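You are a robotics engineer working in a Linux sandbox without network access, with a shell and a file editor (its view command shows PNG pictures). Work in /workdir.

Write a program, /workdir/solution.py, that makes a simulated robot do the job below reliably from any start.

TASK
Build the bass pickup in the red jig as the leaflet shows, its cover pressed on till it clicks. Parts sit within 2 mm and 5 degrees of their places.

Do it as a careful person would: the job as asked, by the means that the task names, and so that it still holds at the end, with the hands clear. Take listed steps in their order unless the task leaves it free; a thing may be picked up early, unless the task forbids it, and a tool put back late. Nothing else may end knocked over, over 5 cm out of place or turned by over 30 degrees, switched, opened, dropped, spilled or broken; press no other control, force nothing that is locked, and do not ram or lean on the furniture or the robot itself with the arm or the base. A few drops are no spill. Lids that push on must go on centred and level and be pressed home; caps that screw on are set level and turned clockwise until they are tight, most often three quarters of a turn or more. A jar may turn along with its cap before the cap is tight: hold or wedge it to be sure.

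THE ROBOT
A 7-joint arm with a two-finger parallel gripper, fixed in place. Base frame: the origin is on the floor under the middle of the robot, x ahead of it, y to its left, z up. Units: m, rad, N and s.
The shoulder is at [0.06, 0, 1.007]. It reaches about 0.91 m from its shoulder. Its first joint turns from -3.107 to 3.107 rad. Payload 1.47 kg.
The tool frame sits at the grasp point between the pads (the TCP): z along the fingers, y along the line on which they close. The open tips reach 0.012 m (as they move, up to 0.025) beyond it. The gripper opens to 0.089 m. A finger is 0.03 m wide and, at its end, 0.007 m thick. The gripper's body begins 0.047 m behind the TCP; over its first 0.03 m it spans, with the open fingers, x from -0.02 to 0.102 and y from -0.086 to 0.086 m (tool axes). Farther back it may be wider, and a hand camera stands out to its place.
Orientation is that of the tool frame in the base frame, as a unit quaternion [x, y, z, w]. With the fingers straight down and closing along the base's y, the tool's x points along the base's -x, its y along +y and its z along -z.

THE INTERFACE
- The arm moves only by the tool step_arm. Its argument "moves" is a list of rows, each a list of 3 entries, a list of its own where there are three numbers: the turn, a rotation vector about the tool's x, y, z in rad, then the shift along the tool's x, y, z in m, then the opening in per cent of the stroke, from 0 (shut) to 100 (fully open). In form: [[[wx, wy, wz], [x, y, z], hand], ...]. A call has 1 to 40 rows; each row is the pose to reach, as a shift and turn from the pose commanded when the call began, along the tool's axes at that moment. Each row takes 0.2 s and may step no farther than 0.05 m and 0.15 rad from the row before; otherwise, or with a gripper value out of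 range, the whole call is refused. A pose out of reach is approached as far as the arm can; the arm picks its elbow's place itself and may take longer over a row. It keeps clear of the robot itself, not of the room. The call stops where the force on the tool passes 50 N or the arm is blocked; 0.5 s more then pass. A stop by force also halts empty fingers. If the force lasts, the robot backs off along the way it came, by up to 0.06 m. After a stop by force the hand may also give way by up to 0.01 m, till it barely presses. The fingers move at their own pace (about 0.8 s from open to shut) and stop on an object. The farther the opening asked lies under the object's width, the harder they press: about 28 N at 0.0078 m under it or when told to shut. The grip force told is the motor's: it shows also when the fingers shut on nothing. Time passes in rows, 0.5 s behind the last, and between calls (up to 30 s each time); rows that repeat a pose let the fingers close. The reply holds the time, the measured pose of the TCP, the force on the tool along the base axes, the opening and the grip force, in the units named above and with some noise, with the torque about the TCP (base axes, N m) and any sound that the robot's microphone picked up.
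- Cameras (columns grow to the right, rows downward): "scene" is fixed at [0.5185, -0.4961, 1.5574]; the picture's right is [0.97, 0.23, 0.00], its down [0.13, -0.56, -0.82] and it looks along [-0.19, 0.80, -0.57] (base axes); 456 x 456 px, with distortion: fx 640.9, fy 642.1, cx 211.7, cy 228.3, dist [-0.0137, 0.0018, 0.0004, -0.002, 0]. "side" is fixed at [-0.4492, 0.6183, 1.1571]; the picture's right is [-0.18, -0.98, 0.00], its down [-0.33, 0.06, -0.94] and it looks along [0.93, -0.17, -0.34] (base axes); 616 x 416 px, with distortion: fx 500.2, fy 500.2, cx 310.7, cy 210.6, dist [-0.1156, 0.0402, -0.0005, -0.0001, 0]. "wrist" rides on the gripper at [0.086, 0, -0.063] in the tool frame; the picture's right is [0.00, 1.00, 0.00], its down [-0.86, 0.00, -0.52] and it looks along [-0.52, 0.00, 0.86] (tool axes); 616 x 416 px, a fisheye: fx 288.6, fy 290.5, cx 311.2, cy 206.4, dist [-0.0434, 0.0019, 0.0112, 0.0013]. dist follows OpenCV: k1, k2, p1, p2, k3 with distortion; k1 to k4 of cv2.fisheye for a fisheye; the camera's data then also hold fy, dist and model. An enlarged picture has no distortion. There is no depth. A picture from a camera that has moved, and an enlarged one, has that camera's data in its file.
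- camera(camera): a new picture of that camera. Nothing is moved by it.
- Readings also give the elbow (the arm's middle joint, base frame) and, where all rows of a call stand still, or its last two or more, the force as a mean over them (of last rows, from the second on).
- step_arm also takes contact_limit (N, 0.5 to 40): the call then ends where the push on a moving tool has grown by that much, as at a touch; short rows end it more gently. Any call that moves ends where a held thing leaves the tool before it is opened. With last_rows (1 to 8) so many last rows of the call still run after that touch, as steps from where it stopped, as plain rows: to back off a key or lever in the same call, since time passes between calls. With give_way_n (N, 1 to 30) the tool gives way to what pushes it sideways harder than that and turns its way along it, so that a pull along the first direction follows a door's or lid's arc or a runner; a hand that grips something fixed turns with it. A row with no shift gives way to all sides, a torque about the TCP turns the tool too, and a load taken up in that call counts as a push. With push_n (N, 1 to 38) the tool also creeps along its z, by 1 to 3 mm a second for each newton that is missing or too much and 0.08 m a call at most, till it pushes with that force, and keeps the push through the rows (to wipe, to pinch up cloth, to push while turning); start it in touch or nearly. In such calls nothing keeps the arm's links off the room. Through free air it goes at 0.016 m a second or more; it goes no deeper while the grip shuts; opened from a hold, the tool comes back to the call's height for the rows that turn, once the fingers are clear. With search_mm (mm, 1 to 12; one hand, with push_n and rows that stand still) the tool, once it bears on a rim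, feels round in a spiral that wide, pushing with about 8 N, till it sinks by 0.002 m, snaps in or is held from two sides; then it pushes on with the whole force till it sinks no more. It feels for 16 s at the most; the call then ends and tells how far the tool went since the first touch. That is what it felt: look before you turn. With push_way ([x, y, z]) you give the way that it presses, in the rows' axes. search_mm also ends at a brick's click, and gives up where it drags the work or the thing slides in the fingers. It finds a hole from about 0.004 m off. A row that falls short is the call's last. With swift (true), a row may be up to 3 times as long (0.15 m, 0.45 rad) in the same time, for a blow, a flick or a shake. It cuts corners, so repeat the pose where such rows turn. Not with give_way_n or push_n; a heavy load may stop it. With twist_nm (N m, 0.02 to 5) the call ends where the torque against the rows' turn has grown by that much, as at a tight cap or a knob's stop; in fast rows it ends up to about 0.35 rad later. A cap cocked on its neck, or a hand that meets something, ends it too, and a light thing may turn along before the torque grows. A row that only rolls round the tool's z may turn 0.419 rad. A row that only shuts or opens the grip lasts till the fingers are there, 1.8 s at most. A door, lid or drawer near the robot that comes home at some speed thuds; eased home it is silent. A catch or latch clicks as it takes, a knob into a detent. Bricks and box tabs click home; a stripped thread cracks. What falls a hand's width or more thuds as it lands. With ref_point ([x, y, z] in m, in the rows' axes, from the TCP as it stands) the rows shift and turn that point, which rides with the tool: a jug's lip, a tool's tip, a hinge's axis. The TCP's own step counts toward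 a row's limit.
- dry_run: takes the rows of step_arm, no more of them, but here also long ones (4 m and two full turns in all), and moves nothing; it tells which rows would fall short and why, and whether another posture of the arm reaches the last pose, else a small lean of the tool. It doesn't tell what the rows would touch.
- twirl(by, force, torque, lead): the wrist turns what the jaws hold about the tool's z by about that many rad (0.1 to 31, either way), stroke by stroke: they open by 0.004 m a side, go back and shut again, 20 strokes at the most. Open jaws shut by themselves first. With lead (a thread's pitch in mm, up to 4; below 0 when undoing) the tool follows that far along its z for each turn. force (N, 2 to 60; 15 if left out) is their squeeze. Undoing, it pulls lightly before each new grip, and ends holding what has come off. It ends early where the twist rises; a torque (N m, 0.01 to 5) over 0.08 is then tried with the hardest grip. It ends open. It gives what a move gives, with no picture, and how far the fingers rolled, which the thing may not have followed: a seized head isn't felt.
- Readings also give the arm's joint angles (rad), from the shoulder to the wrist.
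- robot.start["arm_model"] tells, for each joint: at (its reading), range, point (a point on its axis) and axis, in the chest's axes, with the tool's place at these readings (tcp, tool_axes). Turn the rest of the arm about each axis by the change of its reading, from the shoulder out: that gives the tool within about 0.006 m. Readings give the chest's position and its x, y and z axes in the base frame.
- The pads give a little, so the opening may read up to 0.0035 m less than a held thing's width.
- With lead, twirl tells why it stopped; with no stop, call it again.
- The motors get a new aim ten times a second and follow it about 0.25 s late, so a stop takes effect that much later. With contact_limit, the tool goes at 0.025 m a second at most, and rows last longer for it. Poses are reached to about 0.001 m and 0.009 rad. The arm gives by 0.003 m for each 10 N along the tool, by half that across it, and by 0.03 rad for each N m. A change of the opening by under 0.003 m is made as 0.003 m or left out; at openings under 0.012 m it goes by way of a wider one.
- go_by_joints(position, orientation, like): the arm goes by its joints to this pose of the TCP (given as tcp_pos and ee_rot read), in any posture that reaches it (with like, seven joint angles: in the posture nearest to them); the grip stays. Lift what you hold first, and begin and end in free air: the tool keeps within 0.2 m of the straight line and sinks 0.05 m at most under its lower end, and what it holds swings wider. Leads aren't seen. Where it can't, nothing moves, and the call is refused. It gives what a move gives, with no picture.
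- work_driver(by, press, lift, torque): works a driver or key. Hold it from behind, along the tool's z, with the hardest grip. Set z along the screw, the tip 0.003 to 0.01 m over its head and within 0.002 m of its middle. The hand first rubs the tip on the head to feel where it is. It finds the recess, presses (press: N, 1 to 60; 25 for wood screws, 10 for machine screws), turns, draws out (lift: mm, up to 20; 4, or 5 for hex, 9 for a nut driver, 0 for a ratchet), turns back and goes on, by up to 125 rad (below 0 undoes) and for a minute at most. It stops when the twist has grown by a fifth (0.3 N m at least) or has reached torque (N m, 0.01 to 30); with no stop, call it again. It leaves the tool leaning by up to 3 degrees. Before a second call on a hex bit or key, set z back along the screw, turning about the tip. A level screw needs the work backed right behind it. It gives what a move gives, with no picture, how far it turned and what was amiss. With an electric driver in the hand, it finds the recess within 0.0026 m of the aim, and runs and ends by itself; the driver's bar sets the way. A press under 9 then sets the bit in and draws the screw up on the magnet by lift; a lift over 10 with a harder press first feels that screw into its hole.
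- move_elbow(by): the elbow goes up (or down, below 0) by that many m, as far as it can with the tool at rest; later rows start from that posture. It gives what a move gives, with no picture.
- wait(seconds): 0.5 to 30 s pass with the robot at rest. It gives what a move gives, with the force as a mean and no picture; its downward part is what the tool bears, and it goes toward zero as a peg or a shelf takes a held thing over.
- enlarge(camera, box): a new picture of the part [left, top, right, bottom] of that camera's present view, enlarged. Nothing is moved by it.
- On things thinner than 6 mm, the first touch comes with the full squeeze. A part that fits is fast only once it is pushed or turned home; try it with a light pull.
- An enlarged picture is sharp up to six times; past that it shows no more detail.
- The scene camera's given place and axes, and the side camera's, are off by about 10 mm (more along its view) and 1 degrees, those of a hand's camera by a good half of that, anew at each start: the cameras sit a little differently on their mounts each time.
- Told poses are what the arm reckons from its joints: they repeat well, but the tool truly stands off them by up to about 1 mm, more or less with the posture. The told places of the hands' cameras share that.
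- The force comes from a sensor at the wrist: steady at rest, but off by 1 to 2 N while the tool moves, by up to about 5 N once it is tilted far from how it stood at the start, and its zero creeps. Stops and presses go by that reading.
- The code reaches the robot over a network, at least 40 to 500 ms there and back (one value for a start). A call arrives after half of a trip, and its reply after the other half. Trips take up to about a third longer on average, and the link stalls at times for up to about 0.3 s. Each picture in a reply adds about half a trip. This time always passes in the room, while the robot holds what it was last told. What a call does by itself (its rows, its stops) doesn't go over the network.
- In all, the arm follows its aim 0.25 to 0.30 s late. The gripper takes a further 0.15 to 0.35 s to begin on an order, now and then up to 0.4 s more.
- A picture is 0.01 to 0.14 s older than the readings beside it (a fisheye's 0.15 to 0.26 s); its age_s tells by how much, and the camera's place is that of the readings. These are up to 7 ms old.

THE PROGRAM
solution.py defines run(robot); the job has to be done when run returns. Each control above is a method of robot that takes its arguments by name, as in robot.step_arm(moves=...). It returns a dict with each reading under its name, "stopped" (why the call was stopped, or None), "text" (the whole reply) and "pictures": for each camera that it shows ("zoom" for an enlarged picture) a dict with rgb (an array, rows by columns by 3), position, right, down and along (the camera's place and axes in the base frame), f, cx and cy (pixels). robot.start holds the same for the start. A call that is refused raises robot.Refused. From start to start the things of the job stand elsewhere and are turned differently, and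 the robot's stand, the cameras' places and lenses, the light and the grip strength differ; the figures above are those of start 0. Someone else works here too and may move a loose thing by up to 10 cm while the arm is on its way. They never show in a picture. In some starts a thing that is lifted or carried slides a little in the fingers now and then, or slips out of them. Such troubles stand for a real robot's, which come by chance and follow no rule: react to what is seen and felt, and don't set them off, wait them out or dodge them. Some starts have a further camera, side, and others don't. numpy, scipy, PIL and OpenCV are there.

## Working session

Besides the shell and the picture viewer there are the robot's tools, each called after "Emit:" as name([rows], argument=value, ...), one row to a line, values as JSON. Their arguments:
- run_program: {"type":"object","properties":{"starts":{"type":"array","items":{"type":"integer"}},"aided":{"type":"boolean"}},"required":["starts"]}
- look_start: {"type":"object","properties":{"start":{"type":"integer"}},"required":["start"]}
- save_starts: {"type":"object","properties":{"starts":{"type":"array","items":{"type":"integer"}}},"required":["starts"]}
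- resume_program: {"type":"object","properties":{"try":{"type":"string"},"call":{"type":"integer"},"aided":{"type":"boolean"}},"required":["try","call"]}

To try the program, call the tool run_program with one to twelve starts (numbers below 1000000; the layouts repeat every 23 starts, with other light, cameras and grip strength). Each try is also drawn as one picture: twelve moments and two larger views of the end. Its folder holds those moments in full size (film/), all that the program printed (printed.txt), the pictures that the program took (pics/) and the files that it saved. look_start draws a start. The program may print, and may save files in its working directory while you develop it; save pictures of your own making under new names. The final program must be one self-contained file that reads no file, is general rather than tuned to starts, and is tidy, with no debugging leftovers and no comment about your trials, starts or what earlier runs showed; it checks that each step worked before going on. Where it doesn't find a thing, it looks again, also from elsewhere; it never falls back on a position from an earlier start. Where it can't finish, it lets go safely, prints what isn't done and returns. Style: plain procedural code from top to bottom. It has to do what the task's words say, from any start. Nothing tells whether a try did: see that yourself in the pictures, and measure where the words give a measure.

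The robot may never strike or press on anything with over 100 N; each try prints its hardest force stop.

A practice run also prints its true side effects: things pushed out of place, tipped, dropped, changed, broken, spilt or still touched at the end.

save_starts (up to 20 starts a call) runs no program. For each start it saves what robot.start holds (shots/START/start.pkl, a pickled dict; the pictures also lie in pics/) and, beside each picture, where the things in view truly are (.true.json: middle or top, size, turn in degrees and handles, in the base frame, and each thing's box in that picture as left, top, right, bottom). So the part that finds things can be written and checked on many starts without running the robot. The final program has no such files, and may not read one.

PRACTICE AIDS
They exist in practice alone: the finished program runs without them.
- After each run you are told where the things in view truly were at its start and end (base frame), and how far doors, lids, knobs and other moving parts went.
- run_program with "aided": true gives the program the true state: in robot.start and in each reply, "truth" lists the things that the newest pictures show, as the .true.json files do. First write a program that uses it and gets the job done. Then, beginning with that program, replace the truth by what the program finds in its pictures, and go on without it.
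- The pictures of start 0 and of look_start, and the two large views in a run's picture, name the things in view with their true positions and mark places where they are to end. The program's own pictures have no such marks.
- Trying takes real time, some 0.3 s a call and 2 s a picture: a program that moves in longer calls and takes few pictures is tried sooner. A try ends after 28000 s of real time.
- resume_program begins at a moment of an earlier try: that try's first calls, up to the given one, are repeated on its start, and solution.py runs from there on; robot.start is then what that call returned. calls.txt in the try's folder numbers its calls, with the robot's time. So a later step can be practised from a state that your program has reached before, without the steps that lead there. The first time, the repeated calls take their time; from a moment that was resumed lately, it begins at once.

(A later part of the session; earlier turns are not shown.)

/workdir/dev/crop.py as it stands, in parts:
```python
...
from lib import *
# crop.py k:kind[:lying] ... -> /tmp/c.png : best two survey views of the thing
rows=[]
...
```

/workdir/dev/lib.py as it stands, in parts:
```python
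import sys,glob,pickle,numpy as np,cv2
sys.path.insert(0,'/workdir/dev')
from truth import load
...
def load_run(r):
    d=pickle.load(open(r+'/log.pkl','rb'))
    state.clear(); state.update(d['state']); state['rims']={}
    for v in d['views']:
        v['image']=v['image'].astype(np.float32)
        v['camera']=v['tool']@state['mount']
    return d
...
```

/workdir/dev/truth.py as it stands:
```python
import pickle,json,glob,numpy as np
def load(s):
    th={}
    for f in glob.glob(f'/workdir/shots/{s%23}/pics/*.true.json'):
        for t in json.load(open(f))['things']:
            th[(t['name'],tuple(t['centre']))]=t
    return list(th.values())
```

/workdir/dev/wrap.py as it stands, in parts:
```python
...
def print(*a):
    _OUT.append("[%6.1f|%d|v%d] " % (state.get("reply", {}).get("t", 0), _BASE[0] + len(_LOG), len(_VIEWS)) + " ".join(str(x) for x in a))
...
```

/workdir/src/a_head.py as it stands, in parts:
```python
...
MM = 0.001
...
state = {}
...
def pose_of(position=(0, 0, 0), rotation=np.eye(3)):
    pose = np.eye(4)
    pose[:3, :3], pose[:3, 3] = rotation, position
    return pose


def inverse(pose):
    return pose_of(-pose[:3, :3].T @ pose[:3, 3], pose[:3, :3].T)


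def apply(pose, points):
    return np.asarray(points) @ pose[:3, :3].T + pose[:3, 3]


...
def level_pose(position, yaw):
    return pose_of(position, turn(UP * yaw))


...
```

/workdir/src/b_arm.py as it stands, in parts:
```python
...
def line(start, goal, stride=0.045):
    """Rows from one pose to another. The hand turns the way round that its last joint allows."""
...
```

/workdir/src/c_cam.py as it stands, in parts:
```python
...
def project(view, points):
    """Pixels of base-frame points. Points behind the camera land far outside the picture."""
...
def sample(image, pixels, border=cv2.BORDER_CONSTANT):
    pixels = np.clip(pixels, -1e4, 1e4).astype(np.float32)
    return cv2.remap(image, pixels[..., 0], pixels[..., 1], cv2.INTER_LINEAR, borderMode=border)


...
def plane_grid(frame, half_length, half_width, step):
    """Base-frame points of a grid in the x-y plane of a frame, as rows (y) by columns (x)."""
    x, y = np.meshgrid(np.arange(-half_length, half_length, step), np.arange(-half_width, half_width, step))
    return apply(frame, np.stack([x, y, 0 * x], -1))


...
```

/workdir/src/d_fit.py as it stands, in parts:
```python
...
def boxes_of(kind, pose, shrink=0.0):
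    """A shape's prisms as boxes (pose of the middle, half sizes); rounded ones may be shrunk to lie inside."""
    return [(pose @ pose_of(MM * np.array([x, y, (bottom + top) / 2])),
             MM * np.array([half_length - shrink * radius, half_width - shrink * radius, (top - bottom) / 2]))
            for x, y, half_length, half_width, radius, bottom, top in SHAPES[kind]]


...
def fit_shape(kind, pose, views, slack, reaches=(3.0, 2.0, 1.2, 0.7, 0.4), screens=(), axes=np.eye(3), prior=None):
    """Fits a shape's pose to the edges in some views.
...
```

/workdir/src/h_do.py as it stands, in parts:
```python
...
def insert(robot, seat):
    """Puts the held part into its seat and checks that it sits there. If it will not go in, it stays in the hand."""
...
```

```bash
cd /workdir; cat > dev/show.sh <<'E'
# show.sh RUN [from_call [to_call]] : dev.txt without survey lists
awk -F'[][|]' -v a=${2:-0} -v b=${3:-99999} '/^\[/{ok=($3>=a && $3<=b)} ok' /workdir/runs/$1/dev.txt | grep -v "^.\{10,20\}   [a-z]* \[.*up .* merit" | sed -E 's/^\[ *[0-9.]+\|/[/; s/ +/ /g; s/\[ /[/g; s/; the commanded pose.*//; s/stopped in row//' | cut -c1-${W:-170}
E
bash dev/show.sh 014_start17 0 130; bash dev/show.sh 014_start17 285
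```

```text
[23|v7] === snapshot call 23 built 0
[47|v18] inspected baseplate [-222.3 -95.4 -5.8] up [-0.15 0.02 0.99] merit 0.81 off [0.2 0.1 0.6]
[50|v19] pick baseplate [53.6 0. -6. 0. 2.8 5.5] cost 0.8 floor 1.3 support 0.73 match 0.98 moved [0.1 -0.9 -0.4] [0.1 0.2 -0.1]
[52|v19] closed: short -0.4 gap 54.0 of 53.6 force [-0.2, 0.5, -0.7] 28.1
[54|v20] hold support 0.72 shift [0.2 0.1 0. ] [0. -0. -0.]
[54|v20] base jig support 0.87 [0.3 -0.1 -0.4] [-0.1 0. -0.1]
[55|v20] over [-0.4 -1.2 5.7] lift 2.0
[56|v20] down [0.2 0.4 3. ] [0.4, 0.6, -0.7] True
[58|v21] base jig support 0.86 [0.2 -0.2 -0.4] [-0.1 -0. -0.1]
[58|v21] seated support 0.72 match 0.92 side 0.7 z 0.0..3.4
[64|v24] inspected baseplate [-0.6 0. 2.6] up [0.03 -0. 1. ] merit 0.84 off [0. 0.6 1.6]
[68|v25] pick baseplate [53.6 0. 0. 0. 2.5 5.5] cost 0.7 floor 0.6 support 0.73 match 0.91 moved [0. 0.1 -0.3] [-0. 0.3 0.1]
[70|v25] closed: short -3.4 gap 54.0 of 53.6 force [-2.1, -0.6, 5.7] 27.1
[72|v26] hold support 0.75 shift [-0. 0.1 0. ] [-0.1 -0.1 0.3]
[72|v26] base jig support 0.89 [0.4 0.3 -0.4] [-0.2 -0.1 -0. ]
[73|v26] over [-0.1 -0.3 5.2] lift 2.0
[74|v26] down [-0.2 -0.3 1.3] [0.1, 0.4, -1.4] False
[76|v27] base jig support 0.87 [0.2 0.2 -0.2] [-0.2 -0.1 -0. ]
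[76|v27] seated support 0.76 match 0.91 side 0.5 z -0.4..0.0
[76|v27] === snapshot call 76 built 1
[78|v28] pick magnet [12.3 0. 0. 0. 4.8 5.5] cost 0.2 floor 5.7 support 0.95 match 0.99 moved [-0.3 -0. -0.4] [0.2 -0. 0.3]
[80|v28] closed: short 0.4 gap 12.3 of 12.3 force [-0.2, 0.4, -0.4] 28.0
[82|v29] hold support 0.94 shift [-0. 0.1 -0.5] [-0. 0.1 0.2]
[82|v29] base baseplate support 0.75 [0.1 -0.2 -0.5] [-0.2 -0. -0.1]
[83|v29] over [0.3 0.4 5.7] lift 0.0
[84|v29] down [0.4 0.2 3.5] [0.0, 0.3, -0.2] True
[85|v29] search [0.4 1.3 0.8] [-0.2, 0.0, -0.3]  3: it sank and bears again, or is held from two sides; the comman
[87|v30] base baseplate support 0.79 [0.5 0. -0.3] [-0.1 0. -0.4]
[87|v30] seated support 0.86 match 0.99 side 1.4 z 0.9..1.8
[93|v33] inspected magnet [-0.4 0.4 5.9] up [0.02 -0. 1. ] merit 0.93 off [0.3 0.5 0.9]
[95|v34] pick magnet [12.3 0. 0. 0. 4.8 5.5] cost 0.2 floor 1.7 support 0.88 match 0.99 moved [0.2 1.9 0.8] [-0.5 -0. -0.3]
[97|v34] closed: short 0.2 gap 12.7 of 12.3 force [0.2, 0.4, -0.4] 28.0
[99|v35] hold support 0.93 shift [-0.4 0. 0.7] [0. -0. 0.2]
[99|v35] base baseplate support 0.73 [0.4 0.2 -0.4] [-0.1 0. -0.4]
[100|v35] over [0.5 0.3 6.1] lift 0.0
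[101|v35] down [0.1 -0.1 3.8] [0.2, 0.4, 0.0] True
[102|v35] search [-1.3 -0.5 1.7] [0.5, 0.9, 0.6]  3: it sank and bears again, or is held from two sides; the comman
[103|v36] base baseplate support 0.78 [-0.2 -0.4 -0.3] [-0.2 -0. -0.4]
[103|v36] seated support 0.87 match 0.47 side 0.8 z -1.8..1.0
[105|v37] base baseplate support 0.77 [-0.5 -0.5 -0.4] [-0.1 0. -0.3]
[105|v37] seated support 0.94 match 0.99 side 1.5 z -0.4..1.8
[111|v40] inspected magnet [0.6 -0.6 5.8] up [-0.01 -0. 1. ] merit 0.90 off [-0.8 -0.5 0.8]
[113|v41] pick magnet [12.3 0. 0. 0. 4.8 5.5] cost 0.2 floor 1.8 support 0.91 match 0.99 moved [-0. 1.7 0.4] [-0.2 -0. 0. ]
[115|v41] closed: short -0.0 gap 12.3 of 12.3 force [1.2, 0.8, -0.3] 28.5
[117|v42] hold support 0.92 shift [-1.3 0. 0.3] [-0. 1.5 -0. ]
[117|v42] base baseplate support 0.79 [-0.4 -0.4 -0.4] [-0.2 -0. -0.4]
[118|v42] over [0.1 0.1 6. ] lift 0.0
[119|v42] down [0.4 0.2 4. ] [0.1, 0.6, 0.3] True
[120|v42] search [-0.8 0.1 1.7] [0.3, 0.5, 0.5]  3: it sank and bears again, or is held from two sides; the comman
[121|v43] base baseplate support 0.80 [-0.3 -0.3 -0.3] [-0.2 0. -0.4]
[121|v43] seated support 0.83 match 0.38 side 0.8 z -2.0..1.0
[123|v44] base baseplate support 0.75 [-0.3 -0.4 -0.2] [-0.2 0.1 -0.4]
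[123|v44] seated support 0.91 match 0.99 side 1.5 z -0.1..1.9
[129|v47] inspected magnet [0.5 -0.8 5.6] up [-0.02 -0. 1. ] merit 0.94 off [-0.9 -0.4 0.6]
[285|v94] pick pole [9.4 0. 0. 0. 8. 5.5] cost 0.0 floor 12.9 support 0.90 match 0.92 moved [0.1 0.5 0.2] [-0.1 -0.3 -0. ]
[287|v94] closed: short 0.0 gap 9.7 of 9.4 force [0.4, 0.4, -0.2] 27.7
[289|v95] hold support 0.84 shift [0.2 0. 0.1] [0.4 0.1 0. ]
[289|v95] base coil support 0.84 [0.5 1.9 0.5] [-0. 0. -0.1]
[290|v95] over [0.3 0.3 21.5] lift 8.5
[291|v95] down [0.5 0.5 19.4] [0.4, 0.6, 0.4] True
[292|v95] search [-0. -1.5 5.3] [0.6, 0.6, 0.6]  3: it sank and bears again, or is held from two sides; the comman
[294|v96] base coil support 0.86 [0.3 1.8 -0. ] [0. -0. -0.1]
[294|v96] seated support 0.92 match 1.00 side 0.2 z 0.5..0.5
[294|v96] === snapshot call 294 built 14
[297|v97] pick cover [53. 0. 18. 0. 13. 5.5] cost 2.1 floor 7.6 support 0.90 match 0.99 moved [0.2 -0. -0.7] [0.2 0. -0. ]
[299|v97] closed: short -0.2 gap 52.8 of 53.0 force [0.8, 0.3, 0.0] 27.6
[301|v98] hold support 0.81 shift [0.7 0.1 0.2] [0.1 0. 0.2]
[301|v98] base baseplate support 0.99 [0.1 -1.9 0. ] [0. -0. -0.1]
[302|v98] over [0.3 -0. 24.6] lift 0.0
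[303|v98] down [0.6 0.5 18.4] [0.8, 0.4, 0.4] True
[304|v98] search [0.2 2.1 2. ] [1.0, 0.4, 0.8]  3: it sank and bears again, or is held from two sides; the comman
[306|v99] base baseplate support 0.00 [0. 0. 0.] [0. 0. 0.]
[306|v99] seated support 0.86 match 0.99 side 1.4 z 0.6..3.3
[306|v99] === snapshot call 306 built 15
[308|v99] touch 2.0 []
[309|v99] press 12 0.8 [-2.7, -1.8, 12.8] []
[310|v99] press 20 -0.4 [-5.1, -3.1, 20.3] ['heard: snap']
[311|v99] press 28 -0.2 [-7.8, -4.5, 28.0] []
[312|v99] press 36 -0.3 [-9.8, -6.3, 35.8] []
[314|v99] touch 0.2
[316|v100] real 1552 cpu 44 views 100
```

```bash
cd /workdir; bash dev/show.sh 014_start17 130 200 | grep -v "hold\|over\|closed"; python3 - <<'E'
import pickle,cv2,numpy as np
d=pickle.load(open('runs/014_start17/log.pkl','rb'))
ims=[d['views'][i]['image'] for i in (29,30,31,36)]
S=np.vstack([np.hstack(ims[:2]),np.hstack(ims[2:])])
cv2.imwrite('/tmp/s.png',cv2.resize(S,None,fx=1.2,fy=1.2,interpolation=cv2.INTER_CUBIC)[...,::-1])
E
```

```text
[131|v48] pick magnet [12.3 0. 0. 0. 4.8 5.5] cost 0.2 floor 1.5 support 0.95 match 0.99 moved [0. 1.6 0.4] [-0.2 -0. 0.2]
[135|v49] base baseplate support 0.81 [-0.2 -0.1 -0.6] [-0.2 0. -0.4]
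[137|v49] down [0. 0.5 2.1] [0.0, 0.7, 0.3] True
[138|v49] search [0.2 0.1 1.7] [0.5, 1.6, 0.2]  3: it sank and bears again, or is held from two sides; the comman
[139|v50] base baseplate support 0.76 [-0.1 0.1 -0.1] [-0.2 0. -0.3]
[139|v50] seated support 0.86 match 0.54 side 1.1 z -1.5..1.0
[141|v51] base baseplate support 0.77 [-0.3 -0.5 -0.3] [-0.2 -0. -0.4]
[141|v51] seated support 0.94 match 0.99 side 1.6 z -0.2..1.8
[141|v51] === snapshot call 141 built 2
[143|v52] pick spacer [5.6 0. 0. 0. 4.3 5.5] cost 0.2 floor 5.9 support 0.99 match 0.85 moved [0.3 -0.1 -0. ] [0. 0. 0.1]
[147|v53] base baseplate support 0.74 [-0. -0.1 -0.1] [-0.1 -0.2 -0.4]
[149|v53] down [0.1 0.4 2.8] [0.3, 0.6, 0.4] True
[150|v53] search [1.4 1.2 -0.8] [-0.2, -0.3, 0.5]  3: it sank and bears again, or is held from two sides; the comman
[152|v54] base baseplate support 0.78 [0.8 0.2 -0.2] [-0.1 -0. -0.4]
[152|v54] seated support 0.93 match 0.68 side 0.3 z -0.7..-0.1
[152|v54] === snapshot call 152 built 3
[154|v55] pick spacer [5.6 0. 0. 0. 4.3 4. ] cost 1.0 floor 5.7 support 0.98 match 0.94 moved [-0.2 0.1 -0. ] [0. -0. 0.]
[158|v56] base baseplate support 0.75 [0.8 0.6 -0.2] [-0. 0.1 -0.4]
[160|v56] down [0.3 -0.1 0. ] [0.3, 0.3, 0.3] True
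[162|v57] base baseplate support 0.71 [0.7 0.4 -0.1] [-0.1 0.1 -0.4]
[162|v57] seated support 0.92 match 0.92 side 0.3 z 0.1..0.1
[162|v57] === snapshot call 162 built 4
[164|v58] pick coil [22. 0. 0. 0. 7. 5.5] cost 0.1 floor 6.0 support 0.92 match 0.90 moved [-0. 0.5 -0.4] [0.1 -0.1 0.1]
[168|v59] base baseplate support 0.79 [0.9 0.4 -0. ] [-0.1 0. -0.4]
[170|v59] down [0.6 0.6 0.4] [0.6, 0.2, 0.0] True
[172|v60] base baseplate support 0.83 [1. 0.5 0.2] [0.1 -0. -0.4]
[172|v60] seated support 0.92 match 0.95 side 0.4 z 0.1..0.7
[172|v60] === snapshot call 172 built 5
[174|v61] pick coil [22. 0. 0. 0. 4.6 5.5] cost 1.6 floor 8.2 support 0.95 match 0.99 moved [-0.1 -0.5 0.3] [0.1 0.2 -0.1]
[177|v61] travel stopped  7: the held thing left the tool
[177|v61] Trying again: the coil is not in the fingers
[199|v70] pick coil [22. 13. 0. 0. 4.6 5.5] cost 2.3 floor 8.0 support 0.96 match 0.99 moved [0. 0.7 0.3] [0. 0.3 -0.1]
```

View /tmp/s.png

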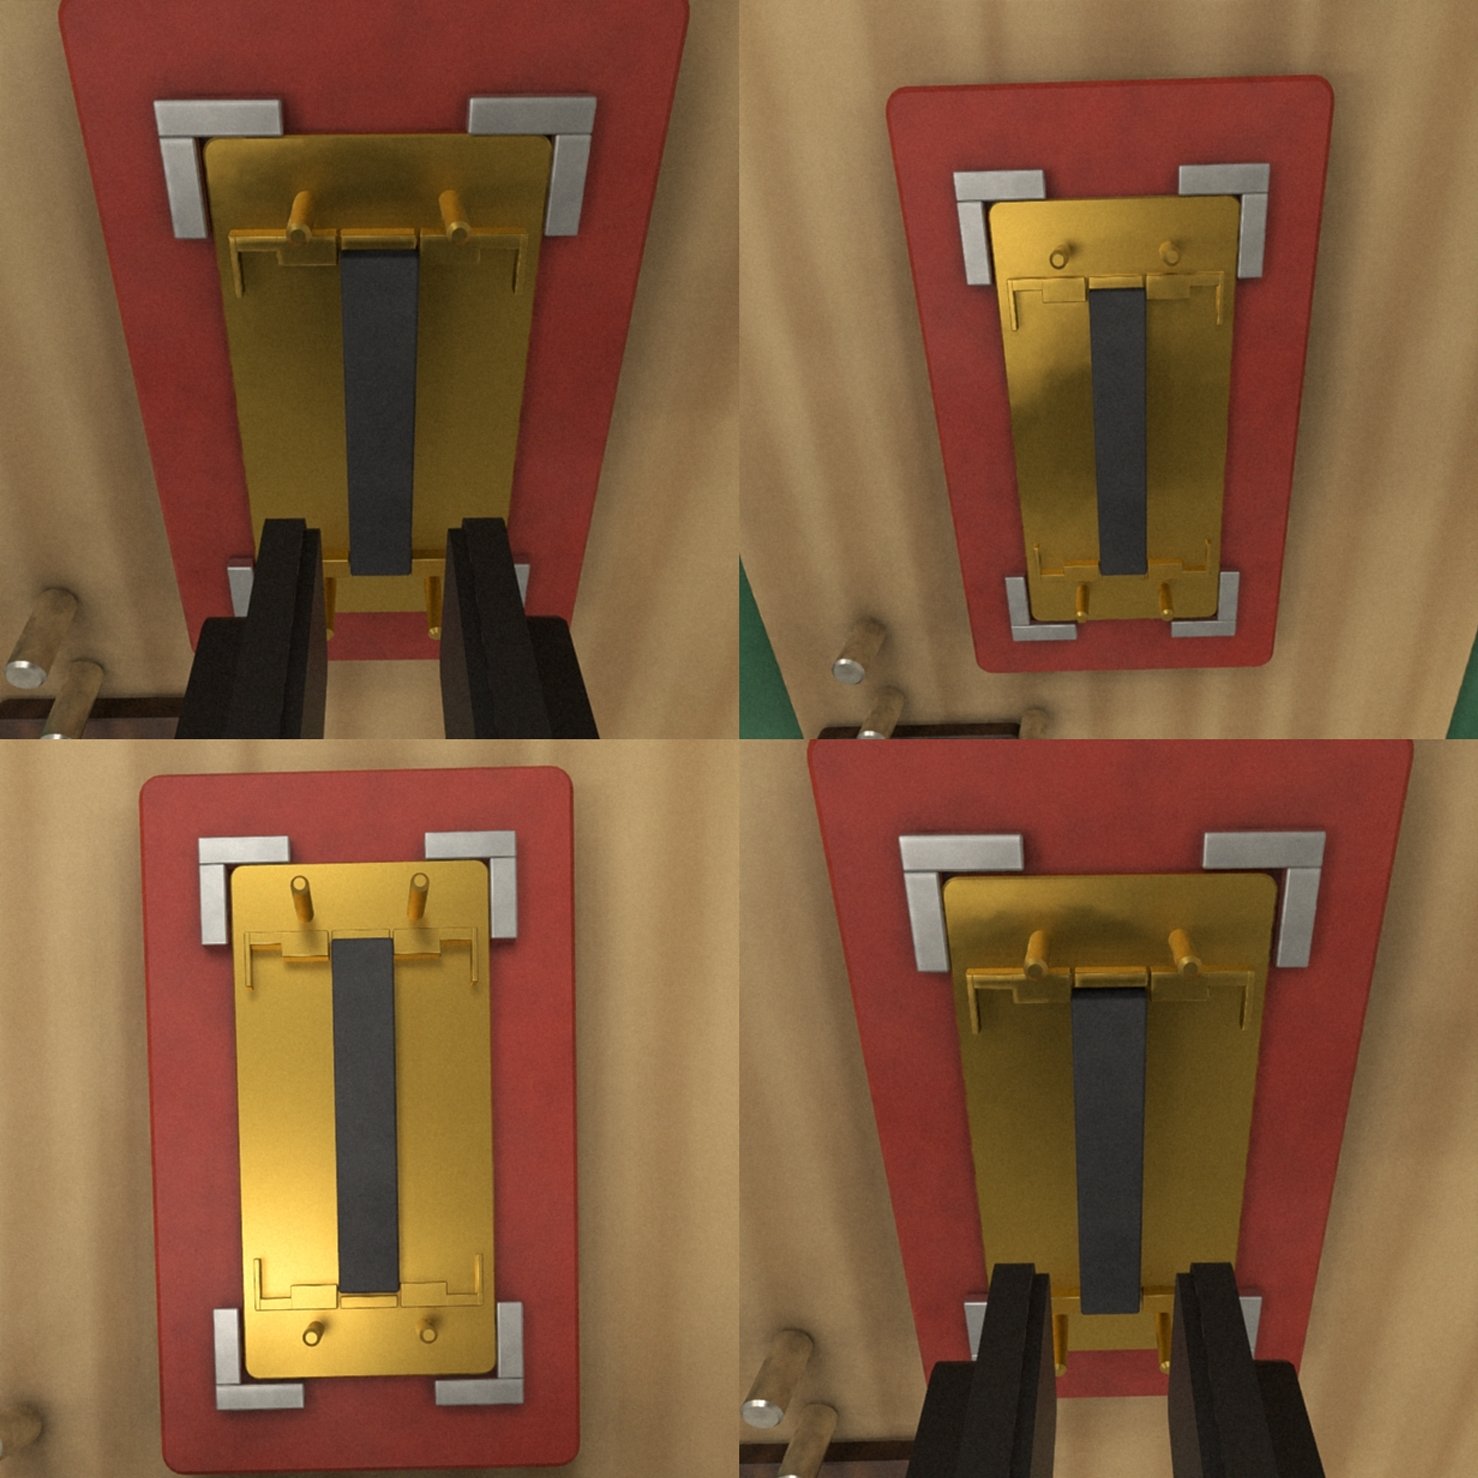

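```bash
cd /workdir; cat > dev/k.py <<'E'
import sys,time; sys.path.insert(0,'/workdir/dev')
from lib import *
d=load_run('runs/014_start17'); V=d['views']
plate=V[31]['built'][0]['pose']
plate,s=fit_shape('baseplate',plate,V[29:33],(2,2,0.5,0.2,0.2,1),screens=boxes_of('magnet',plate@pose_of((0,0,0.002))))
print(s,(inverse(state['jig'])@plate)[:3,3]/MM)
rows=[]
for i,sx in ((31,1),(31,-1),(29,1),(29,-1)):
    v=V[i]; print(i,(apply(inverse(plate),v['camera'][:3,3])/MM).round())
    g=plane_grid(plate@level_pose(0,0 if sx>0 else np.pi)@pose_of((0.041,0,0.005)),0.016,0.029,0.0001/1.3)
    im=sample(v['image'],project(v,g)); im=np.clip((im-np.percentile(im,2))*255/(np.percentile(im,99)-np.percentile(im,2)),0,255).astype(np.uint8).copy()
    for x in range(26,57,2):
        u=int((x-25)*13); cv2.line(im,(u,0),(u,12),(0,255,255),1); cv2.line(im,(u,370),(u,384),(0,255,255),1)
        if x%4==0: cv2.putText(im,str(x),(u-9,26),0,0.45,(0,255,255),1)
    for y in range(-28,29,2):
        u=int((y+29)*13); cv2.line(im,(0,u),(12,u),(0,255,255),1); cv2.line(im,(190,u),(200,u),(0,255,255),1)
        if y%4==0: cv2.putText(im,str(y),(14,u+4),0,0.45,(0,255,255),1)
    rows.append(im)
cv2.imwrite('/tmp/c.png',np.hstack(rows)[...,::-1])
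E
python3 dev/k.py
```

```text
0.6766473392850232 [-0.3953  0.4588  0.1561]
31 [ 23.   0. 173.]
31 [ 23.   0. 173.]
29 [-82.   0. 113.]
29 [-82.   0. 113.]
```

View /tmp/c.png

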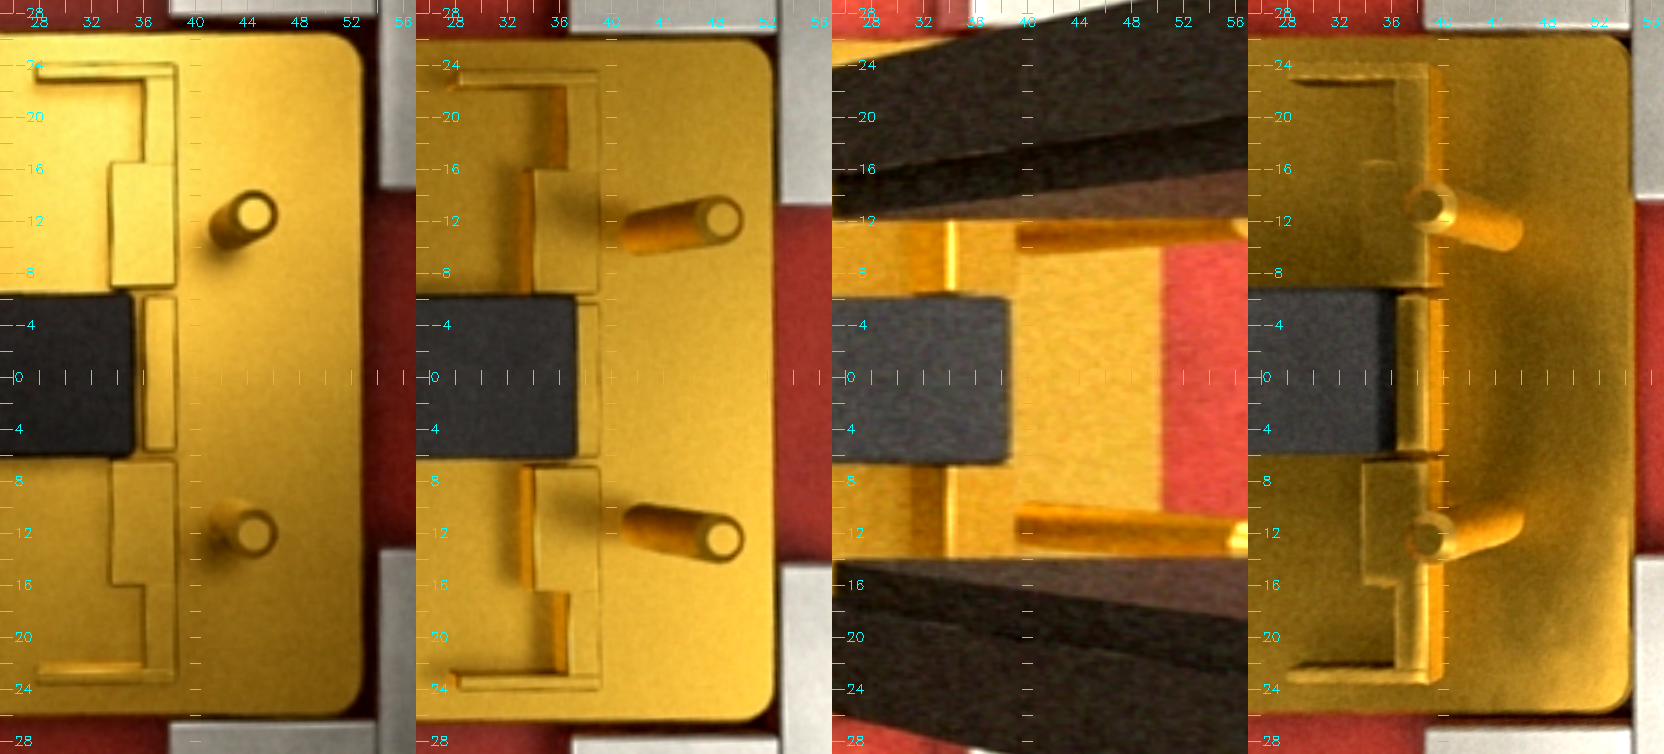

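```bash
cd /workdir; bash dev/show.sh 014_start3 | grep -v "hold\|over\|closed" | awk '/built 5/{f=1} f' | head -24; echo; bash dev/show.sh 014_start6 | grep -v "over" | head -60
```

```text
[94|v30] === snapshot call 94 built 5
[96|v31] pick coil [22. 0. 0. 0. 4.6 5.5] cost 1.7 floor 7.9 support 0.90 match 0.99 moved [-0. -0.2 0.1] [-0.1 0.1 0.1]
[100|v32] base baseplate support 0.87 [-0.7 -0.2 0. ] [0. -0. -0.1]
[102|v32] down [0.7 -0.1 13.7] [0.6, -0.1, -0.5] True
[103|v32] search [-1.4 -1.2 5. ] [0.1, 0.5, 1.5]  3: it sank and bears again, or is held from two sides; the comman
[105|v33] base baseplate support 0.44 [1.1 -0.8 -0.1] [-0. 0. 0.3]
[105|v33] seated support 0.93 match 0.99 side 3.1 z 1.1..1.2
[111|v36] inspected coil [0.8 -12.9 15.2] up [-0. -0.01 1. ] merit 0.79 off [-1.4 -1. 0.9]
[111|v36] Trying again: no coil was found that can be taken
[128|v44] Trying again: no coil was found that can be taken
[148|v54] Trying again: no coil was found that can be taken
[166|v62] Trying again: no coil was found that can be taken
[186|v72] Trying again: no coil was found that can be taken
[204|v80] Trying again: no coil was found that can be taken
[224|v90] Trying again: no coil was found that can be taken
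[242|v98] Trying again: no coil was found that can be taken
[262|v108] Trying again: no coil was found that can be taken
[280|v116] Trying again: no coil was found that can be taken
[300|v126] Trying again: no coil was found that can be taken
[300|v126] Not done: the coil could not be put in
[300|v126] real 1178 cpu 196 views 126

[23|v7] === snapshot call 23 built 0
[45|v18] inspected baseplate [-198. -127.7 -10.6] up [0. -0.32 0.95] merit 0.88 off [0.1 0. 0. ]
[48|v19] pick baseplate [26.4 0. 0. 0. 8.5 5.5] cost 1.6 floor 7.4 support 0.78 match 0.98 moved [0.3 -0.6 0. ] [-0.4 0.1 -0.1]
[50|v19] closed: short 0.5 gap 26.5 of 26.4 force [0.1, -0.6, -0.4] 27.7
[52|v20] hold support 0.62 shift [2.4 0. 4.7] [0.2 7.7 0.2]
[52|v20] base jig support 0.84 [0.2 0.4 0.3] [-0. -0. -0.]
[54|v20] down [0.4 0.4 0.5] [-0.3, -0.2, 0.2] True
[56|v21] base jig support 0.85 [0.4 0.2 0.4] [-0.1 0. -0. ]
[56|v21] seated support 0.67 match 0.99 side 0.9 z -0.0..3.0
[62|v24] inspected baseplate [0.4 0.1 2.5] up [-0.02 -0.01 1. ] merit 0.85 off [0.1 -0.4 1.5]
[64|v25] pick baseplate [53.6 -4. 0. 0. 2.5 5.5] cost 1.0 floor 0.5 support 0.73 match 0.79 moved [0.1 0.1 0.5] [-0.2 0.2 0. ]
[66|v25] closed: short -3.0 gap 54.0 of 53.6 force [-0.4, -0.3, 6.2] 27.8
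[68|v26] hold support 0.73 shift [-0.2 0.1 0.2] [-0. -0.1 0.6]
[68|v26] base jig support 0.93 [0.2 0.5 0.3] [-0.2 0.1 0. ]
[70|v26] down [0.6 0.5 3. ] [-0.2, -0.3, 0.1] True
[71|v26] search [-1.7 -4.1 1.3] [-2.8, 4.1, 7.2] chest axes: [[1.0, 0.0, 0.0002], [0.0, 1.0, -0.0001], [-0.0002, 0.0001, 1.0]]
[73|v27] base jig support 0.34 [0.6 -1.8 0.3] [0. 0.1 -0.6]
[73|v27] seated support 0.49 match 0.88 side 2.9 z -2.2..1.9
[79|v30] inspected baseplate [3.3 -2.3 1.1] up [-0. -0. 1.] merit 0.87 off [-2.3 -3.3 0.1]
[81|v31] pick baseplate [26.4 0. 0. 0. 8.5 5.5] cost 1.7 floor 4.5 support 0.69 match 0.96 moved [-0.1 -0.5 -0.3] [0. 0. 0.]
[83|v31] closed: short -0.6 gap 26.5 of 26.4 force [-0.7, -0.3, 0.7] 28.0
[85|v32] hold support 0.73 shift [1. -0.1 -0.7] [0.2 0.1 0.3]
[85|v32] base jig support 0.25 [-0.7 -1. 0. ] [0. -0.1 -2.1]
[87|v32] down [-0. 0.4 3.4] [-0.3, -0.1, 0.4] True
[88|v32] search [-1.4 2.8 2. ] [-1.2, -1.7, 8.3] chest axes: [[1.0, 0.0, 0.0002], [0.0, 1.0, 0.0001], [-0.0002, -0.0001, 1.0]]
[89|v33] base jig support 0.30 [-0.1 -1.3 -0.2] [0.3 -0. -1.4]
[89|v33] seated support 0.63 match 0.96 side 1.3 z -0.9..0.4
[91|v34] base jig support 0.31 [-0.9 -0.9 -0.5] [0.1 -0.1 0.9]
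[91|v34] seated support 0.68 match 0.97 side 3.2 z -0.1..2.8
[97|v37] inspected baseplate [-3.8 -1.2 2.7] up [0.03 -0.01 1. ] merit 0.84 off [-1.2 3.8 1.7]
[99|v38] pick baseplate [53.6 0. -6. 0. 2.8 5.5] cost 0.9 floor 0.7 support 0.73 match 0.91 moved [0. -0.7 0. ] [-0.2 0.1 -0.1]
[101|v38] closed: short 0.1 gap 54.0 of 53.6 force [-0.2, 0.1, 0.2] 27.5
[103|v39] hold support 0.73 shift [0.1 0.1 -0.1] [0.3 -0.2 0.2]
[103|v39] base jig support 0.39 [-0.1 -1.9 0.3] [-0.1 0.2 0.6]
[105|v39] down [0.2 -0. 2.9] [0.1, -0.2, 0.1] False
[107|v40] base jig support 0.48 [0.2 -2.3 0.5] [-0.3 0.5 0.4]
[107|v40] seated support 0.73 match 0.93 side 0.7 z -0.9..5.2
[113|v43] inspected baseplate [1.4 0.2 3.9] up [0.03 -0.04 1. ] merit 0.84 off [0.2 -1.4 2.9]
[115|v44] pick baseplate [53.6 0. -6. 0. 2.8 5.5] cost 0.9 floor 0.4 support 0.72 match 0.92 moved [0. -0.5 -0.1] [0.1 -0.3 0.1]
[117|v44] closed: short -0.2 gap 54.0 of 53.6 force [0.1, 0.1, 0.1] 27.9
[119|v45] hold support 0.74 shift [0.1 0.1 -0.1] [-0.2 0. 0.2]
[119|v45] base jig support 0.37 [0.3 -1.9 0.2] [-0.2 0.2 0.2]
[121|v45] down [0.4 0.1 2.8] [-0.1, 0.0, 0.0] True
[123|v46] base jig support 0.47 [0.6 -1.8 0.6] [-0.3 0.5 0. ]
[123|v46] seated support 0.72 match 0.92 side 0.7 z -0.9..5.2
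[129|v49] inspected baseplate [1.1 0.4 4.1] up [0.03 -0.04 1. ] merit 0.83 off [0.4 -1.1 3.1]
[131|v50] pick baseplate [53.6 0. 0. 0. 2.5 5.5] cost 0.7 floor 0.5 support 0.75 match 0.86 moved [0.1 -0.3 -0.2] [-0.1 -0.4 -0. ]
[133|v50] closed: short -2.3 gap 54.0 of 53.6 force [-4.4, -0.2, 5.2] 27.7
[135|v51] hold support 0.72 shift [0. 0.3 0.6] [1.6 0.4 0.4]
[135|v51] base jig support 0.33 [0.9 -1.8 0.2] [-0.2 0. -0.3]
[137|v51] down [1.3 -0.1 3.6] [-0.7, -0.3, 0.4] True
[138|v51] search [-1.7 1.4 1.9] [-9.9, -2.1, 7.2] chest axes: [[1.0, 0.0, 0.0003], [0.0, 1.0, 0.0001], [-0.0003, -0.0001, 1.0]]
[140|v52] base jig support 0.37 [0.1 -1.7 0.5] [-0.1 0.2 -0.9]
[140|v52] seated support 0.54 match 0.87 side 1.4 z -2.2..0.6
[140|v52] === snapshot call 140 built 1
[142|v53] pick magnet [12.3 0. 0. 0. 4.8 5.5] cost 0.3 floor 0.7 support 0.91 match 0.99 moved [0.5 -0.3 0.1] [0.1 0.1 0.3]
[144|v53] closed: short -0.7 gap 12.4 of 12.3 force [-0.6, -0.3, 0.4] 28.0
[146|v54] hold support 0.94 shift [0.3 0. -0.3] [0. 0. 0.3]
[146|v54] base baseplate support 0.46 [-0.8 0.2 0.5] [-0.1 0.1 0.4]
[148|v54] down [1.1 0.1 5.3] [-0.4, -0.2, 0.3] True
```

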